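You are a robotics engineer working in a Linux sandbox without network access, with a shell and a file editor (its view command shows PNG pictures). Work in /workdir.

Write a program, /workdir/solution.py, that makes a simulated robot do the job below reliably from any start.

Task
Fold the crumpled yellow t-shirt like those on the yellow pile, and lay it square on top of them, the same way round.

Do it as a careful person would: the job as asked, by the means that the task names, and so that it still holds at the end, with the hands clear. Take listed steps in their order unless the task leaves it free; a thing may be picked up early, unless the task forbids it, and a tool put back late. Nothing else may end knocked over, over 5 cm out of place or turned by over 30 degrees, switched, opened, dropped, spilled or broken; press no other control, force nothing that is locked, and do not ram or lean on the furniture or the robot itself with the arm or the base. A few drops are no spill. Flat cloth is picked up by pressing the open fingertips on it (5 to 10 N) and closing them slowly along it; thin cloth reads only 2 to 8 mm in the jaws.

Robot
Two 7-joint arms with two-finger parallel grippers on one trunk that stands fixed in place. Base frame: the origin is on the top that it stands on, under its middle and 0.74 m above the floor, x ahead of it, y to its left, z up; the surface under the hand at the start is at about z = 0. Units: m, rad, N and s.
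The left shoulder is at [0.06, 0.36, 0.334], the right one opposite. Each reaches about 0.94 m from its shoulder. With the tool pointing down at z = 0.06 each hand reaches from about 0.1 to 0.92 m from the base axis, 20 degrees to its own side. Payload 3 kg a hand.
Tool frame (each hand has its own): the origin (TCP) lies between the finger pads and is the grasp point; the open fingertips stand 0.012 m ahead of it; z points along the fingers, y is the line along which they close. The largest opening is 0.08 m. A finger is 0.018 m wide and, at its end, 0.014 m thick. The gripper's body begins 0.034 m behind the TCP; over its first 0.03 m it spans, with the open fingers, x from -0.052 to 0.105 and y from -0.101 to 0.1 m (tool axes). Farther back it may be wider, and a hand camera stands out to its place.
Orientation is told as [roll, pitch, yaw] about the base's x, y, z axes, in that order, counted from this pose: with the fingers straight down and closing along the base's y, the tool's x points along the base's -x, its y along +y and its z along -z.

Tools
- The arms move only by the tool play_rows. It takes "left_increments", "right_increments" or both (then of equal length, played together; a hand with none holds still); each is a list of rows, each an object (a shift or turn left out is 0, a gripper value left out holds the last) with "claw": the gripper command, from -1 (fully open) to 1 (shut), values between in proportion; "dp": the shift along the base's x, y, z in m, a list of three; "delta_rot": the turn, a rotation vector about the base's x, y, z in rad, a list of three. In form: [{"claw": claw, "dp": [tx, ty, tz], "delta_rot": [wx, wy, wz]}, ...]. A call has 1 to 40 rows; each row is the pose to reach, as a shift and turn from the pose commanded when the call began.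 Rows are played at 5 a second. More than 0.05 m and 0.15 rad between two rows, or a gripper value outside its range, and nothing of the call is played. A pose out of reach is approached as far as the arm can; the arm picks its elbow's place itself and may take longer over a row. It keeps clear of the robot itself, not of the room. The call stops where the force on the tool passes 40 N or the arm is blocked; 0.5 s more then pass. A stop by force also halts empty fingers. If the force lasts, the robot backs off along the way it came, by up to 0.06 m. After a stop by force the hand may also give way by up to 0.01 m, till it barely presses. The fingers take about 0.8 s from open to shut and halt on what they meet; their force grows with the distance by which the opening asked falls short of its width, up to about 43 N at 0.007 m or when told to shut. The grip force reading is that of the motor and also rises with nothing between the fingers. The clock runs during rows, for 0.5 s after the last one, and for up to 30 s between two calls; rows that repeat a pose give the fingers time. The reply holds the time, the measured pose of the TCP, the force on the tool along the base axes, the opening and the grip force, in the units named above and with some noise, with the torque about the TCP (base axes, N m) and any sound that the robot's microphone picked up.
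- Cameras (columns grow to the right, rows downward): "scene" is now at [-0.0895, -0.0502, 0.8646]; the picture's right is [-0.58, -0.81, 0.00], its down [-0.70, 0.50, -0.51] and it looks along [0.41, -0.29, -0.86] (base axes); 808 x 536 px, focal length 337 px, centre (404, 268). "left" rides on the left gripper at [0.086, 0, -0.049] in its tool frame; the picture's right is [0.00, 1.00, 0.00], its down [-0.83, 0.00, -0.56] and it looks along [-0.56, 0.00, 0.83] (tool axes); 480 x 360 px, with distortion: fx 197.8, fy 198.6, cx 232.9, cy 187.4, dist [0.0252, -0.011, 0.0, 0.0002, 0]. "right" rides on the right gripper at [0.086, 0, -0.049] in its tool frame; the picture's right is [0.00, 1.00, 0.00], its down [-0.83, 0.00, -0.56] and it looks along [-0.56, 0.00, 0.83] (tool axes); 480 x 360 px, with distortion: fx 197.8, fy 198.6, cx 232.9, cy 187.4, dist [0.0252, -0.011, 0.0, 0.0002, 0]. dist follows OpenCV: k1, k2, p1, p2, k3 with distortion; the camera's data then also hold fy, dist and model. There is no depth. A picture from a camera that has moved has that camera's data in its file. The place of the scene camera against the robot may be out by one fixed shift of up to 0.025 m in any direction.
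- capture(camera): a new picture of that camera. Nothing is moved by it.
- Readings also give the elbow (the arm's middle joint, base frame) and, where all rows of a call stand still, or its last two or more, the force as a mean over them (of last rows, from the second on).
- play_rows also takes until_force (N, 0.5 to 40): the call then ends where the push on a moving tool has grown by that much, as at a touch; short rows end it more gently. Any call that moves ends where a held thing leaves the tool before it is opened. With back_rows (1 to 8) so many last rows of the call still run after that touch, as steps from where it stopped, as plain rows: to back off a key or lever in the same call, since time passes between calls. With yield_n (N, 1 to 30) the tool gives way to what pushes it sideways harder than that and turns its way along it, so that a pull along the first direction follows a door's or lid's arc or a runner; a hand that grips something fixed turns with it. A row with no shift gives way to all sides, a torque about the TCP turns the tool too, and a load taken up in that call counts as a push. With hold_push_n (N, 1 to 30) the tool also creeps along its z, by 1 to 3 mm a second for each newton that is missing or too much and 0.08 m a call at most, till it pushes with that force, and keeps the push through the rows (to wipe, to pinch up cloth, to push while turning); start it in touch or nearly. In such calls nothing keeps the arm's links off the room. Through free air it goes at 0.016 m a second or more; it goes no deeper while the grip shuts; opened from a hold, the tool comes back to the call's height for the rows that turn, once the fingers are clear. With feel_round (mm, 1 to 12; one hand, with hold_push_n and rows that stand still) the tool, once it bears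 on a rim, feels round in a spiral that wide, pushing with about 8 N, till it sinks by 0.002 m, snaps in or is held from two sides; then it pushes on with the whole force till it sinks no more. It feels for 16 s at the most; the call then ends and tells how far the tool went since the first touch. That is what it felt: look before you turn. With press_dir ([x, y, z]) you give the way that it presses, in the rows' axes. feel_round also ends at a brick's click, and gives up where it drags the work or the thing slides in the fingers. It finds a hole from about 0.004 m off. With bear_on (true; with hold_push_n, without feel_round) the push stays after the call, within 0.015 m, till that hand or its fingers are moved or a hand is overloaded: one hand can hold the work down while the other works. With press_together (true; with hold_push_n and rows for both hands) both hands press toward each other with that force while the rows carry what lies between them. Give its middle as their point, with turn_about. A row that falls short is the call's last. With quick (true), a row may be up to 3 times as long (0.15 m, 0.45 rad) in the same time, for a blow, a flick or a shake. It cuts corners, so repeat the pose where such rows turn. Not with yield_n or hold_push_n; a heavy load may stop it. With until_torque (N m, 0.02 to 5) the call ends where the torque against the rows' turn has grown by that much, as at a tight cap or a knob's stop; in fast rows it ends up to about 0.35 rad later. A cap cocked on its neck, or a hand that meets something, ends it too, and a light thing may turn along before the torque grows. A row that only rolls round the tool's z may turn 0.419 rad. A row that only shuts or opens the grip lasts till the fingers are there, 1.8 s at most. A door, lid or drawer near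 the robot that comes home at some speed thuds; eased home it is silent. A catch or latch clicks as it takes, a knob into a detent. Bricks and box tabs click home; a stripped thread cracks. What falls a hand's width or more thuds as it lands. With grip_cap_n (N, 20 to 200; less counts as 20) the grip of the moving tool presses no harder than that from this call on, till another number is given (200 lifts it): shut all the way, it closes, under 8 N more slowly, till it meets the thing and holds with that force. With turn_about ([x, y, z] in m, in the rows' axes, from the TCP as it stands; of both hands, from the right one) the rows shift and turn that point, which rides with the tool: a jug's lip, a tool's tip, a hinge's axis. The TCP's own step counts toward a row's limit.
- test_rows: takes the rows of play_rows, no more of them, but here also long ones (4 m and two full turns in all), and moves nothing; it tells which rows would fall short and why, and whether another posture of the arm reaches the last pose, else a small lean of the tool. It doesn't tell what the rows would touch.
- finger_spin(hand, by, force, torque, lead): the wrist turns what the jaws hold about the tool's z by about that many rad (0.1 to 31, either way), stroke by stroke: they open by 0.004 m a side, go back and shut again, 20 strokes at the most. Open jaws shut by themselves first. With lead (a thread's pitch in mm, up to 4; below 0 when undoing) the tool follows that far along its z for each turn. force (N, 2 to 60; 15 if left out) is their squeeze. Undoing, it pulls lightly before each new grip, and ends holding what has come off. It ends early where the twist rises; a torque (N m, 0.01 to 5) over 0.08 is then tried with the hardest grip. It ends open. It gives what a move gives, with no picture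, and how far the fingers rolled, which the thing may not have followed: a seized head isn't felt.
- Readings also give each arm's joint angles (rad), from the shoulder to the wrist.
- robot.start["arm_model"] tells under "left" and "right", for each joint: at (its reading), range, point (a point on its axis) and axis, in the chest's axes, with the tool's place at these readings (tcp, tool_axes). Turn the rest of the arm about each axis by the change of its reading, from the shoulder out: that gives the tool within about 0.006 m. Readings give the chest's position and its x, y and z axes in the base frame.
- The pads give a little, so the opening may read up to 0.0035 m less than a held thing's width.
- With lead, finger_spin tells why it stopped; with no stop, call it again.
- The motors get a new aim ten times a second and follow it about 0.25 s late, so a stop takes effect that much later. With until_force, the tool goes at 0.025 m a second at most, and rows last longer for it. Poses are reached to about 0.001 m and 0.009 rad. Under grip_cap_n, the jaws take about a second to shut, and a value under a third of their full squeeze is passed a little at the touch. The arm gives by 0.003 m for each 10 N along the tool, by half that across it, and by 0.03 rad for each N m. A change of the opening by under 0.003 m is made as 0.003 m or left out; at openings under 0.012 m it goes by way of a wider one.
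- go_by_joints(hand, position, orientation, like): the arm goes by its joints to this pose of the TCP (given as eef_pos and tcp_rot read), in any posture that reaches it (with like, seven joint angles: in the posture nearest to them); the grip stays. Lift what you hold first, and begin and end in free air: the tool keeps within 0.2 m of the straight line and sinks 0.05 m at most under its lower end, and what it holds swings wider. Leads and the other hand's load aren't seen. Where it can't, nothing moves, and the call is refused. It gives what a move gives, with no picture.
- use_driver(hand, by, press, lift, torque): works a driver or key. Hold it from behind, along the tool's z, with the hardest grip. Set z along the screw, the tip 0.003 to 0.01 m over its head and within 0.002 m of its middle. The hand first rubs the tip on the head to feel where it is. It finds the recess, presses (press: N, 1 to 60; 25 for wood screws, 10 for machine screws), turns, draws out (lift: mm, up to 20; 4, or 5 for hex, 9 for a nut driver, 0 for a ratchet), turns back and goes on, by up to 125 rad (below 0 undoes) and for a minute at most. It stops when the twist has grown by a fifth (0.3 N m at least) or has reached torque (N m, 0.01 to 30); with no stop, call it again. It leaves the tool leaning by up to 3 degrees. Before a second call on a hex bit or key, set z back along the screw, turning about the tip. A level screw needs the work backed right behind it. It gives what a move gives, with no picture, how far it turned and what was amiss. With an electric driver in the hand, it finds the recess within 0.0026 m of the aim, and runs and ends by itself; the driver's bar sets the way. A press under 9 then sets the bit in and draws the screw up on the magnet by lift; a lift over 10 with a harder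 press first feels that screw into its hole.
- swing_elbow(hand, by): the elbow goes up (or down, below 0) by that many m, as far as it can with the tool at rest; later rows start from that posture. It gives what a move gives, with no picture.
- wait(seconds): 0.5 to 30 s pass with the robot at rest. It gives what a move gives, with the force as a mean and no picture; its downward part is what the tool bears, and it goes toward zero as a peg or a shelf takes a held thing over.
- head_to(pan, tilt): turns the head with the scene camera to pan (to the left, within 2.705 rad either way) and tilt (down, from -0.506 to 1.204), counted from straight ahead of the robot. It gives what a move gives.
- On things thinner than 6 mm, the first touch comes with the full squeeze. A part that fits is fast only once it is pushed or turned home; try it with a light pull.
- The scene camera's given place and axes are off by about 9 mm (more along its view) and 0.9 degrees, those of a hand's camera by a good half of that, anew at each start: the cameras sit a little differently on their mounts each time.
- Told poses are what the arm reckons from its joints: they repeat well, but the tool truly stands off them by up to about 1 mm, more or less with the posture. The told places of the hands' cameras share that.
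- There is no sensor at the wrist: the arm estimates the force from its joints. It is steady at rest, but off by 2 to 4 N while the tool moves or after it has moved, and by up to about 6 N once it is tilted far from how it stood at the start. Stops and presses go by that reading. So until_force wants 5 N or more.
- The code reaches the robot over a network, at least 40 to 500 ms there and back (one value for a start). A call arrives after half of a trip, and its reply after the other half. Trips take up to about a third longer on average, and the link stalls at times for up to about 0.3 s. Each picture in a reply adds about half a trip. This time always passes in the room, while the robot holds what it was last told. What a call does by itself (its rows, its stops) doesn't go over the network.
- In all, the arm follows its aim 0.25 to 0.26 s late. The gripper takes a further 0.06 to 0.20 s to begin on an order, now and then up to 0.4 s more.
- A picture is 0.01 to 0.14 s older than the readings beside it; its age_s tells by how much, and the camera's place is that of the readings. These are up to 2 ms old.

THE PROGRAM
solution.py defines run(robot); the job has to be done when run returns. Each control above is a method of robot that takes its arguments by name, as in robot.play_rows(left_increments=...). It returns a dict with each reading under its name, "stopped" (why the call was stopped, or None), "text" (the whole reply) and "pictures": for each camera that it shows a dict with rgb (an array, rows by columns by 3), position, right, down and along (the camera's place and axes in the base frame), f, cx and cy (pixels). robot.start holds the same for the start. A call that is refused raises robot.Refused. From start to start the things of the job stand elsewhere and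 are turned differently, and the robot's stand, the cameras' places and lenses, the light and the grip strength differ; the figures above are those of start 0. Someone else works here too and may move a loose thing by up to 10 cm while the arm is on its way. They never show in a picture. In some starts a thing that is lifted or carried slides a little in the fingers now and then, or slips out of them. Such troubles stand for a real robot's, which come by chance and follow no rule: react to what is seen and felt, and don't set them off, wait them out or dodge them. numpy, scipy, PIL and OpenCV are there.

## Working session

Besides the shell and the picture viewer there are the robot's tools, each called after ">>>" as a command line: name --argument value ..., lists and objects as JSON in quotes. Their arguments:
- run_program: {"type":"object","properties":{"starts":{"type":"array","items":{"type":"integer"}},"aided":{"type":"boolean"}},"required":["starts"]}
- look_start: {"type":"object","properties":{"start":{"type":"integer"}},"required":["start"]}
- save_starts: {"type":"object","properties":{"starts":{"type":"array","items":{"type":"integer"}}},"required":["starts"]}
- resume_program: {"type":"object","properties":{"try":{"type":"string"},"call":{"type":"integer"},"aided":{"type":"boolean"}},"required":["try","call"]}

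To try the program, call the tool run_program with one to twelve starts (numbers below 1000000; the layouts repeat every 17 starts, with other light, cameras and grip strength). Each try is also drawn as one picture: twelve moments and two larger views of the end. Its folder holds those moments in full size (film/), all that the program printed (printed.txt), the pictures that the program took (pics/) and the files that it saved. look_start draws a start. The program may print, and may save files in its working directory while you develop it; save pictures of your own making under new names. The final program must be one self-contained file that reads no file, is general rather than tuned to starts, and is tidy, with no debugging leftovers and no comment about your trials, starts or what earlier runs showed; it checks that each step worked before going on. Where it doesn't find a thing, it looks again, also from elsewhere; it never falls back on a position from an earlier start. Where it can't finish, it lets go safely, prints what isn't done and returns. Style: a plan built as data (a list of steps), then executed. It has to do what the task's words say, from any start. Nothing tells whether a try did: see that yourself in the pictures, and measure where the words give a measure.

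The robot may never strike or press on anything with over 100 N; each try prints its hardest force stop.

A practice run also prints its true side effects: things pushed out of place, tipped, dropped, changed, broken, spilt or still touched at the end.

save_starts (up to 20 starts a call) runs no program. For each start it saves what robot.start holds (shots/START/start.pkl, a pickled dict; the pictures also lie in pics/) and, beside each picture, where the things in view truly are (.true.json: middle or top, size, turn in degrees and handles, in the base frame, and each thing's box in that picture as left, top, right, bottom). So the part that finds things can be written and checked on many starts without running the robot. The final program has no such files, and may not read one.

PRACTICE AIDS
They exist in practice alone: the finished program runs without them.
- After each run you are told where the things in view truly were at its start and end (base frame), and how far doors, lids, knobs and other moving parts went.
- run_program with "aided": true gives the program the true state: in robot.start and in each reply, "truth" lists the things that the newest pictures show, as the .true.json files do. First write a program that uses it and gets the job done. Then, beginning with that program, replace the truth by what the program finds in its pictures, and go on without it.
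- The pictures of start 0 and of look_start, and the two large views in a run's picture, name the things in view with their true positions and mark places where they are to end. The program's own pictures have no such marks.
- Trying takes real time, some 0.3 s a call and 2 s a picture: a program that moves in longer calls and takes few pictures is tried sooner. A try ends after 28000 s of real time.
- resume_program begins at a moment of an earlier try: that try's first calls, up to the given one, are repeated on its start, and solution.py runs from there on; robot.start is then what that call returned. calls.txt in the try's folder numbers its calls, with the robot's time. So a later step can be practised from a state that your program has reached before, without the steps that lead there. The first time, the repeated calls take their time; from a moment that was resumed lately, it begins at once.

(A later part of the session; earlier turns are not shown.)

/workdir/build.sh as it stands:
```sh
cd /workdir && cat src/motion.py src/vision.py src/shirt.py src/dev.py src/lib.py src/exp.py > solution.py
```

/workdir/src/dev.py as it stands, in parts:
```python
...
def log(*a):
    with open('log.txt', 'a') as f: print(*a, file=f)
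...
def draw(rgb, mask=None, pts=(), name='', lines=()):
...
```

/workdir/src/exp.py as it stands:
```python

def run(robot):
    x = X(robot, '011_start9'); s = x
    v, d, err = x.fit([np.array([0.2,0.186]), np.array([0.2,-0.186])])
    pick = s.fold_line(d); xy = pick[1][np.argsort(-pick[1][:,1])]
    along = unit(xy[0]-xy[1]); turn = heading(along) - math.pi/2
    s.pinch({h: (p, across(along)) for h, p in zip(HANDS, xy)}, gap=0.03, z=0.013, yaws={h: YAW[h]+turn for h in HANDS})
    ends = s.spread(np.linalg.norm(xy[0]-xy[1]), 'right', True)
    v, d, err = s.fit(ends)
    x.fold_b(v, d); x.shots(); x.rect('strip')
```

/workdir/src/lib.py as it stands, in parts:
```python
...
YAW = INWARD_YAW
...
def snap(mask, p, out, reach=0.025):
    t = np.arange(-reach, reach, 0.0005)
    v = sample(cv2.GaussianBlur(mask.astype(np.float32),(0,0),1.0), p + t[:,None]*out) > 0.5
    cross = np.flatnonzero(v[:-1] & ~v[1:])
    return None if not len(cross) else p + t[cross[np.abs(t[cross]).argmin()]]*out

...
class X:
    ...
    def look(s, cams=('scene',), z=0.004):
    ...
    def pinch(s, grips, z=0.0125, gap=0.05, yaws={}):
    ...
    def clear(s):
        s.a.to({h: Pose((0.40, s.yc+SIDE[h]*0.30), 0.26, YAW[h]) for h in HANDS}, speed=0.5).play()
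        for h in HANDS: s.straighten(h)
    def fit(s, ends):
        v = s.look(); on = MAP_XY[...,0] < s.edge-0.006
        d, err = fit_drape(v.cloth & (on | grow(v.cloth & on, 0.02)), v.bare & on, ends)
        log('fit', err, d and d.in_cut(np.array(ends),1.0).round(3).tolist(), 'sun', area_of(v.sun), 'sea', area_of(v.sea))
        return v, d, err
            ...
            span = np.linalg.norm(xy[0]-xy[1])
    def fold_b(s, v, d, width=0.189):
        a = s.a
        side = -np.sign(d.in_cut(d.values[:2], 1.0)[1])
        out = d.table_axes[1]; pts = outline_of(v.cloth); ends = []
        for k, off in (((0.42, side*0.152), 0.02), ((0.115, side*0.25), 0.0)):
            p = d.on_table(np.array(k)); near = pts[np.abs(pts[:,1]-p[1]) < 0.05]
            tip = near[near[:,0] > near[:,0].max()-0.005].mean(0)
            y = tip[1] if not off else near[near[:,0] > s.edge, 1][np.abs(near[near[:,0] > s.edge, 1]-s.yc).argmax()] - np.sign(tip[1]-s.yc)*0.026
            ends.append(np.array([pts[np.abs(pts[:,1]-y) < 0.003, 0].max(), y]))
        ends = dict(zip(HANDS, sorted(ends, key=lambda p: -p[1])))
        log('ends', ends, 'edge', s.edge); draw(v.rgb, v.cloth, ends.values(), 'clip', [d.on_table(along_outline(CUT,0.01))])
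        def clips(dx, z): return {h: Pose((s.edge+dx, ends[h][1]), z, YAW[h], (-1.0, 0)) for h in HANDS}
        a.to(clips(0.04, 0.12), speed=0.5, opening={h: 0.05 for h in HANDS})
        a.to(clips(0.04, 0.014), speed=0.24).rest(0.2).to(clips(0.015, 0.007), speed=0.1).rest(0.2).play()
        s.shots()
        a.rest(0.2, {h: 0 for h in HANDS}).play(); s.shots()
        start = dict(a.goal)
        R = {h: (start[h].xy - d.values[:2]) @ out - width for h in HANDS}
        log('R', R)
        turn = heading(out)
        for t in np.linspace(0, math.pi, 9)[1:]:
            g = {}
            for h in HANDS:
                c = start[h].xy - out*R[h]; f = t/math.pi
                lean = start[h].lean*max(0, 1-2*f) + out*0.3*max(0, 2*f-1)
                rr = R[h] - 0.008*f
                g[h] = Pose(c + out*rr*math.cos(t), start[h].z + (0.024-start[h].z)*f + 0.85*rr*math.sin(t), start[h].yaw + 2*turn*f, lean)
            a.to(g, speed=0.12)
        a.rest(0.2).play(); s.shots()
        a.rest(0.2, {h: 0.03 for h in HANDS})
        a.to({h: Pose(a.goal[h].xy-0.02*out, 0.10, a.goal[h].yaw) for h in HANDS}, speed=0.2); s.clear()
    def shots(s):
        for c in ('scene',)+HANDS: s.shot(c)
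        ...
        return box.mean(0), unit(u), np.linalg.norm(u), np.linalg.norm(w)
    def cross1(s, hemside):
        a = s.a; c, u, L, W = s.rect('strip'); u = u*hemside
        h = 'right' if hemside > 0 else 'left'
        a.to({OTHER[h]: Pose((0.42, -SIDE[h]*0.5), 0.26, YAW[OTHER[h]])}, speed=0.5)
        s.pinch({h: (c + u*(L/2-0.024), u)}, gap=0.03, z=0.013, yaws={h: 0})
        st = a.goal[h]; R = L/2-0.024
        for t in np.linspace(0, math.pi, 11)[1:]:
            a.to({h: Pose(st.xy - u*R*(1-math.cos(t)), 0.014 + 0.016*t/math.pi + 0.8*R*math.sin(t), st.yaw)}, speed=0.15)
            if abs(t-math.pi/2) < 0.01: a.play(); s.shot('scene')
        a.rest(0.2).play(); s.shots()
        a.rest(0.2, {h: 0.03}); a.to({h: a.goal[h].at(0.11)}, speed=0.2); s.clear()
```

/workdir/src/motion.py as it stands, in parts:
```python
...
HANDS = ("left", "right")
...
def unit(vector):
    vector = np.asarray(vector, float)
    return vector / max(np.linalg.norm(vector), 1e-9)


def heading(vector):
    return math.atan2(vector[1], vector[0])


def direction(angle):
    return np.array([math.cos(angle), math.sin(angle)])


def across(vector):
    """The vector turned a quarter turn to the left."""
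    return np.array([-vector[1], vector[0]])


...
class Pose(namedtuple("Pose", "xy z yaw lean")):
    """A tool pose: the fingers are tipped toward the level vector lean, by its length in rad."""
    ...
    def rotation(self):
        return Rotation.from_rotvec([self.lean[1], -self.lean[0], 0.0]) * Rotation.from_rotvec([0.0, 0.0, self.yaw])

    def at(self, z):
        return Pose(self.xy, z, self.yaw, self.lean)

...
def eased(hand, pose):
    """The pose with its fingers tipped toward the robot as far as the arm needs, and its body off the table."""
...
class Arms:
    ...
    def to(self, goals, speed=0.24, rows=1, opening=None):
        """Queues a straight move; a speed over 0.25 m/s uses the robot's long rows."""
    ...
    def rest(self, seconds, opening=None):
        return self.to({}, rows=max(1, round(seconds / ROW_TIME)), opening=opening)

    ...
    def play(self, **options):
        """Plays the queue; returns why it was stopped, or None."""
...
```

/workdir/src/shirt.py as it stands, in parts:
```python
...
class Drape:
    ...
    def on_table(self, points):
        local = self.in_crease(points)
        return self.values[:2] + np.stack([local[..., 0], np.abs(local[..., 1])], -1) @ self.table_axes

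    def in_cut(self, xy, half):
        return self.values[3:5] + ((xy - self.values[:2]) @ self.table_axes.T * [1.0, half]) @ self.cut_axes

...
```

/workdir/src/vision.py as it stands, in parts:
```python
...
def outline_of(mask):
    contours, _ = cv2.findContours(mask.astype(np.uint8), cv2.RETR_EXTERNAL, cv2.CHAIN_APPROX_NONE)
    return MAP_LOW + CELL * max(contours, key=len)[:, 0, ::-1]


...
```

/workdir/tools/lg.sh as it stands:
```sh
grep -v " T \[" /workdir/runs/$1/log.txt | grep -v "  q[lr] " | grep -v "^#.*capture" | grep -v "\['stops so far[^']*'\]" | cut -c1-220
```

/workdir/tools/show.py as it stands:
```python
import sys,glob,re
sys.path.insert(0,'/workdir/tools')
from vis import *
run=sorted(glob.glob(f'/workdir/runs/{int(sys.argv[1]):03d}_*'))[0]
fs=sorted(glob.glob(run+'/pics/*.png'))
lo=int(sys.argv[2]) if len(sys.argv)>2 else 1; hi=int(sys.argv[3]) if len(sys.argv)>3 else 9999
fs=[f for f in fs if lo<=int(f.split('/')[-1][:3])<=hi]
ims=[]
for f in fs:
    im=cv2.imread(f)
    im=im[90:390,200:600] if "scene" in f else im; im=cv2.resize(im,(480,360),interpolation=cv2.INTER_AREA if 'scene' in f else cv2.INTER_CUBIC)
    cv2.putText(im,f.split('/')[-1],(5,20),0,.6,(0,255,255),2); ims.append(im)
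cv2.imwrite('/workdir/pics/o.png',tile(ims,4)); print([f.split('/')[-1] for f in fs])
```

View /workdir/pics/o.png

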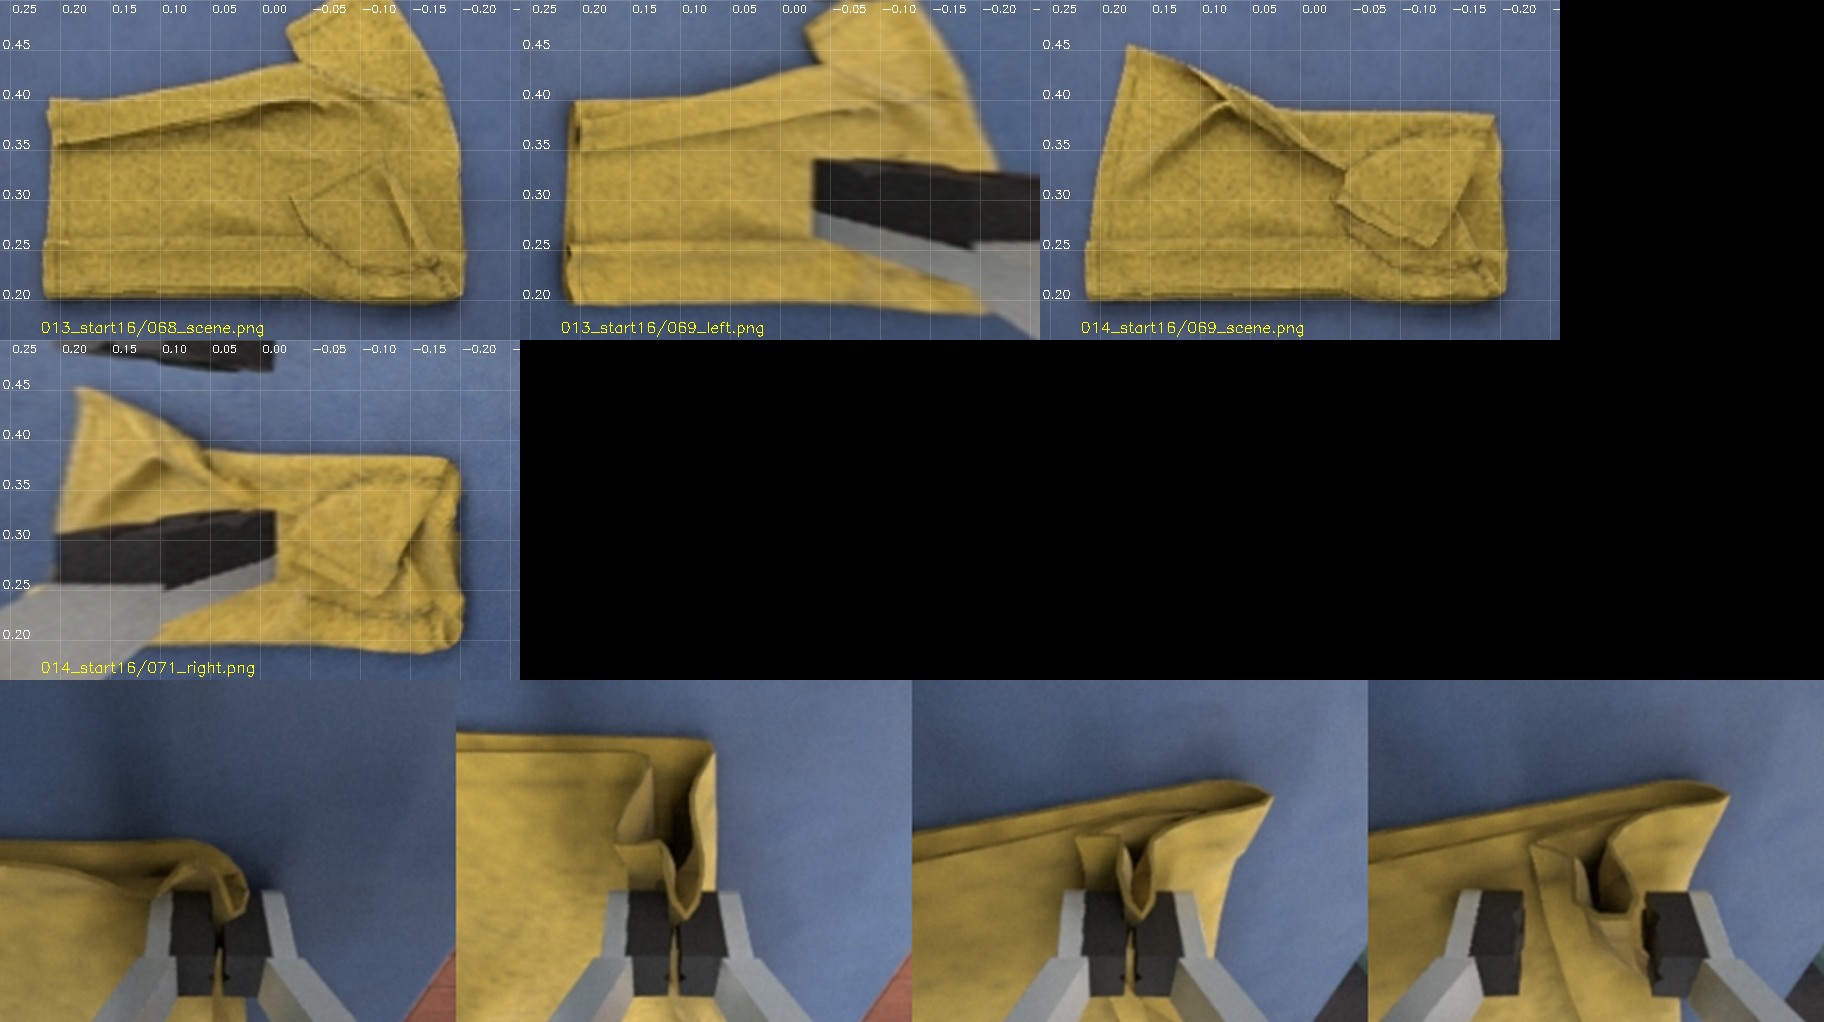

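```bash
cd /workdir && python3 - <<'E'
s=open('src/lib.py').read()
i=s.index('    def fold_b('); j=s.index('    def shots(')
s=s[:i]+'''    def fold_b(s, v, d, width=0.189):
        a = s.a
        side = -np.sign(d.in_cut(d.values[:2], 1.0)[1])
        out = d.table_axes[1]
        corner = d.on_table(np.array([0.42-0.02, side*0.152-side*0.02]))
        end = snap(v.cloth, corner+[0,0.02], np.array([0,1.0]), 0.04)
        hem = snap(v.cloth, end + [0.02,-0.02], out, 0.04)
        pts = outline_of(v.cloth); tip = pts[pts[:,0] > pts[:,0].max()-0.008].mean(0); tip[0] = pts[:,0].max()
        hh, sh = HANDS
        log('hem', hem, 'tip', tip, 'edge', s.edge)
        clip = Pose((s.edge+0.017, tip[1]), 0.007, YAW[sh], (-1.0, 0))
        a.to({sh: Pose((s.edge+0.05, tip[1]), 0.12, YAW[sh], clip.lean)}, speed=0.5, opening={sh: 0.05})
        a.to({sh: Pose((s.edge+0.045, tip[1]), 0.012, YAW[sh], clip.lean)}, speed=0.24).rest(0.2).to({sh: clip}, speed=0.1).rest(0.2).play()
        a.rest(0.2, {sh: 0}).play()
        s.pinch({hh: (hem-0.006*out, out)}, gap=0.04, z=0.0125)
        start = dict(a.goal); cre = {h: snap(v.cloth, np.array([d.values[0], y]), -out, 0.04) for h, y in ((hh, hem[1]), (sh, -0.1+s.yc))}
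        R = {hh: (hem - cre[hh]) @ out - width, sh: (tip - cre[sh]) @ out - width}
        log('R', R)
        for t in np.linspace(0, math.pi, 9)[1:]:
            g = {}
            for h, p, short in ((hh, hem, 0.008), (sh, tip, 0.02)):
                c = p - out*R[h]
                lean = start[h].lean*max(0, 1-t/(math.pi/2)) + out*0.3*max(0, t/(math.pi/2)-1)
                r0 = (start[h].xy - c) @ out
                rr = r0 + (R[h] - short - r0)*t/math.pi
                g[h] = Pose(c + out*rr*math.cos(t), start[h].z + (0.026-start[h].z)*t/math.pi + 0.85*rr*math.sin(t), start[h].yaw, lean)
            a.to(g, speed=0.12)
        a.rest(0.2).play()
        a.rest(0.2, {h: 0.03 for h in HANDS})
        a.to({h: Pose(a.goal[h].xy-0.02*out, 0.10, a.goal[h].yaw) for h in HANDS}, speed=0.2); s.clear()
'''+s[j:]
i=s.index('    def cross1(')
s=s[:i]+'''    def pair(s, mid, z, turn, half, near=0.0, far=0.6, lean=(0,0)):
        """left hand on the +x side before the turn"""
        u = direction(turn)
        return {'left': Pose(mid+half*u, z, turn, -far*u+lean), 'right': Pose(mid-half*u, z, turn, -near*u+lean)}
    def pinch_pair(s, mid, turn, half, z, gap=0.04):
        a = s.a
        up = s.pair(mid, 0.12, turn, half)
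        a.to({'left': Pose(up['left'].xy+[0.05,0.04], 0.14, turn, up['left'].lean)}, speed=0.5, opening={h: gap for h in HANDS})
        a.to(up, speed=0.4)
        low = {}
        for h, g in up.items():
            e = eased(h, g.at(z))
            low[h] = g.at(z-0.012-e.rotation.apply([[x,y,-0.012] for x in (.009,-.009) for y in (gap/2+.007,-gap/2-.007)])[:,2].min())
        a.to({h: g.at(g.z+0.03) for h,g in low.items()}, speed=0.24).rest(0.2)
        log('why', a.to(low, speed=0.045).rest(0.2).play()); s.shots()
        for _ in range(3):
            if not a.rest(0.2, {h:gap/2 for h in HANDS}).rest(0.2, {h:0 for h in HANDS}).play(): break
        s.shots()
    def end_of(s, name, z):
        v = s.look(z=z); box = cv2.boxPoints(cv2.minAreaRect(outline_of(v.cloth).astype(np.float32))).astype(float)
        u, w = box[1]-box[0], box[2]-box[1]
        if abs(u[1]) < abs(w[1]): u, w = w, u
        L = np.linalg.norm(u); u = unit(u*np.sign(u[1])); w = -across(u); c = box.mean(0)
        sides = [snap(v.cloth, c+u*(L/2-0.025)+k*0.09*w, k*w, 0.04) for k in (1,-1)]
        mid = (sides[0]+sides[1])/2; half = (sides[0]-sides[1])@w/2
        ends = [snap(v.cloth, mid+k*(half-0.02)*w+0.02*u, u, 0.04) for k in (1,-1)]
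        mid = mid + u*(((ends[0]+ends[1])/2-mid)@u)
        draw(v.rgb, v.cloth, sides+ends, f'{name} {L:.3f} x {2*half:.3f}', lines=[box]); log(name, c, L, half*2, mid)
        return mid, u, half, (mid-c)@u + L/2
    def cross(s, base=0.218):
        a = s.a; mid, u, half, L = s.end_of('strip', 0.007); turn = heading(u)-math.pi/2; half -= 0.016
        s.pinch_pair(mid-0.008*u, turn, half, 0.0135)
        R = L-base; c = mid-R*u
        for t in np.linspace(0, math.pi, 11)[1:]:
            f = t/math.pi; r = R-0.008-0.012*f
            a.to(s.pair(c+u*r*math.cos(t), 0.016+0.02*f+0.85*r*math.sin(t), turn, half+0.003), speed=0.15)
            if abs(t-math.pi/2) < 0.01: log('why', a.rest(0.2).play()); s.shots()
        log('why', a.rest(0.2).play()); s.shots()
        a.rest(0.2, {h: 0.03 for h in HANDS})
        a.to({h: Pose(g.xy-0.02*u, 0.12, g.yaw, g.lean) for h, g in a.goal.items()}, speed=0.2)
        a.to({'left': Pose((0.45, s.yc+0.1), 0.2, -0.5)}, speed=0.4); s.clear()
'''
open('src/lib.py','w').write(s)
open('src/exp.py','w').write('''
def run(robot):
    x = X(robot, '011_start16')
    v, d, err = x.fit([np.array([0.2,0.186]), np.array([0.2,-0.186])])
    x.fold_b(v, d); x.cross(); x.end_of('bundle', 0.015); x.shots()
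''')
E
sh build.sh
```

```text
(no output)
```

>>> resume_program --try "011_start16" --call 35 --aided true

```text
start 16: the program crashed; ended at 95 s after 27 calls; force stops 0; side effects: none; picture: runs/016_start16/film.png
truly, at the start (base frame, m): yellow t-shirt middle [0.262, 0.241, 0.026], its own corners (two of the hem, then the upper outer ends) [[0.245, 0.25, 0.001], [0.271, 0.188, 0.001], [0.288, 0.149, 0.005], [0.207, 0.323, 0.001]], the middle of its top edge [0.247, 0.127, 0.001], 24% lying open; folded yellow t-shirt middle [0.305, 0.655, 0.031], turned 91.0 degrees; folded yellow t-shirt middle [0.295, 0.651, 0.01], turned 89.0 degrees
truly, at the end (base frame, m): yellow t-shirt middle [0.287, -0.087, 0.013], its own corners (two of the hem, then the upper outer ends) [[0.245, -0.174, 0.03], [0.319, -0.197, 0.017], [0.248, -0.121, 0.013], [0.336, -0.107, 0.011]], the middle of its top edge [0.274, -0.191, 0.002], 27% lying open
Traceback (most recent call last):
  File "solution.py", line 746, in run
    x.fold_b(v, d); x.cross(); x.end_of('bundle', 0.015); x.shots()
                    ~~~~~~~^^
  File "solution.py", line 741, in cross
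    a.to({'left': Pose((0.45, s.yc+0.1), 0.2, -0.5)}, speed=0.4); s.clear()
                                                                  ~~~~~~~^^
  File "solution.py", line 625, in clear
    for h in HANDS: s.straighten(h)
                    ~~~~~~~~~~~~^^^
  File "solution.py", line 579, in straighten
    s.a.state = s.robot.go_by_joints(hand=h, position=s.a.state[h+'_eef_pos'], orientation=s.a.state[h+'_tcp_rot'], like=like)
                ~~~~~~~~~~~~~~~~~~~~^^^^^^^^^^^^^^^^^^^^^^^^^^^^^^^^^^^^^^^^^^^^^^^^^^^^^^^^^^^^^^^^^^^^^^^^^^^^^^^^^^^^^^^^^^
  File "solution.py", line 454, in g
    res = f(**kw); self.n += 1
Refused: it found no way there; nothing moved
```

```bash
cd /workdir; sh tools/lg.sh 016_start16;  python3 tools/show.py 16 46 199
```

```text
fit 0.004332226615806352 [[0.397, 0.094], [0.025, 0.076]] sun 0.0 sea 0.0
hem [0.44269158 0.18891438] tip [ 0.528 -0.122] edge 0.504
#2 play_rows  real 4 clock 58.5 
      r [0.5205, -0.122, 0.0073] [0.998, 0.0, 1.569] F[-0.3, -0.6, -1.6] w0.0506 g0.1
#3 play_rows  real 8 clock 59.9 
      r [0.5206, -0.1219, 0.0098] [1.002, -0.002, 1.569] F[-2.8, -1.1, 4.4] w0.0026 g27.9
#4 play_rows  real 18 clock 62.3 
      l [0.4372, 0.1886, 0.0147] [-0.007, 0.0, -1.578] F[-1.4, -1.2, 5.4] w0.0405 g0.0
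#5 play_rows  real 24 clock 63.9 
      l [0.4373, 0.1887, 0.0149] [0.002, -0.002, -1.578] F[-1.3, 0.1, 7.9] w0.0022 g28.2
R {'left': np.float64(0.05652479697991514), 'right': np.float64(0.14186758885928724)}
#6 play_rows  real 44 clock 68.9 
      l [0.3376, 0.1889, 0.0259] [0.113, -0.002, -1.571] F[-0.7, -3.2, 1.9] w0.0022 g28.0
      r [0.264, -0.1219, 0.0259] [-0.026, 0.001, 1.569] F[-1.5, -1.1, 0.8] w0.0024 g28.0
#7 play_rows  real 51 clock 71.7 
      l [0.3994, 0.2998, 0.2593] [0.0, -0.004, -1.572] F[0.8, -1.4, 0.5] w0.0304 g0.1
      r [0.3993, -0.3004, 0.2601] [0.002, -0.003, 1.571] F[-0.2, -0.5, -0.5] w0.0295 g0.0
#8 go_by_joints  real 51 clock 72.9 
      l [0.3996, 0.2997, 0.2595] [0.002, 0.0, -1.573] F[-1.9, -1.0, 1.4] w0.0304 g0.0
      r [0.3993, -0.3003, 0.26] [0.0, 0.0, 1.57] F[0.2, -0.8, -0.2] w0.0295 g0.1
strip [0.29340148 0.00511175] 0.4203186461596813 0.1855000000000001 [0.29450188 0.21177556]
#10 play_rows  real 58 clock 79.0 
      l [0.3708, 0.2022, 0.0185] [-0.009, 0.599, -0.023] F[-3.2, 2.3, 12.6] w0.04 g0.0
      r [0.2169, 0.2048, 0.0163] [-0.003, -0.002, -0.01] F[-0.6, -2.0, 6.3] w0.0398 g1.0
why None
#14 play_rows  real 85 clock 85.4 
      l [0.3719, 0.2014, 0.0188] [-0.009, 0.592, -0.016] F[-1.6, -1.0, 10.7] w0.0044 g7.8
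      r [0.2172, 0.2055, 0.0163] [-0.003, -0.005, -0.011] F[-1.0, -1.8, 6.3] w0.004 g6.1
#18 play_rows  real 99 clock 88.5 
      l [0.3706, 0.0115, 0.1826] [-0.004, 0.595, -0.014] F[-1.8, 1.8, 1.5] w0.0037 g5.0
      r [0.2117, 0.0143, 0.1832] [-0.003, -0.004, -0.011] F[0.3, -0.3, -0.7] w0.0031 g3.1
why None
#22 play_rows  real 118 clock 93.1 stopped in row 10 (left hand): the arm was blocked (arm near the other arm); the commanded pose is now the measured one
      l [0.3687, -0.1377, 0.1153] [0.0, 0.601, -0.016] F[-2.7, 0.3, 0.8] w0.0035 g5.1
      r [0.2098, -0.1361, 0.1168] [-0.007, 0.435, -0.017] F[0.8, -1.1, -1.0] w0.0031 g3.6
      ['stops so far: 2, the hardest at 40 N', 'stopped in row 10 (left hand): the arm was blocked (arm near the other arm); the commanded pose is now the measured one']
why stopped in row 10 (left hand): the arm was blocked (arm near the other arm); the commanded pose is now the measured one
#26 play_rows  real 129 clock 94.8 
      l [0.3691, -0.1374, 0.1158] [0.0, 0.599, -0.015] F[-2.0, 1.0, 0.9] w0.0297 g0.1
      r [0.2089, -0.1452, 0.1193] [-0.005, 0.475, -0.016] F[0.4, -0.3, -1.5] w0.0301 g0.0
['055_scene.png', '058_scene.png', '059_left.png', '060_right.png', '063_scene.png', '064_left.png', '065_right.png', '067_scene.png', '068_left.png', '069_right.png', '071_scene.png', '072_left.png', '073_right.png']
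```

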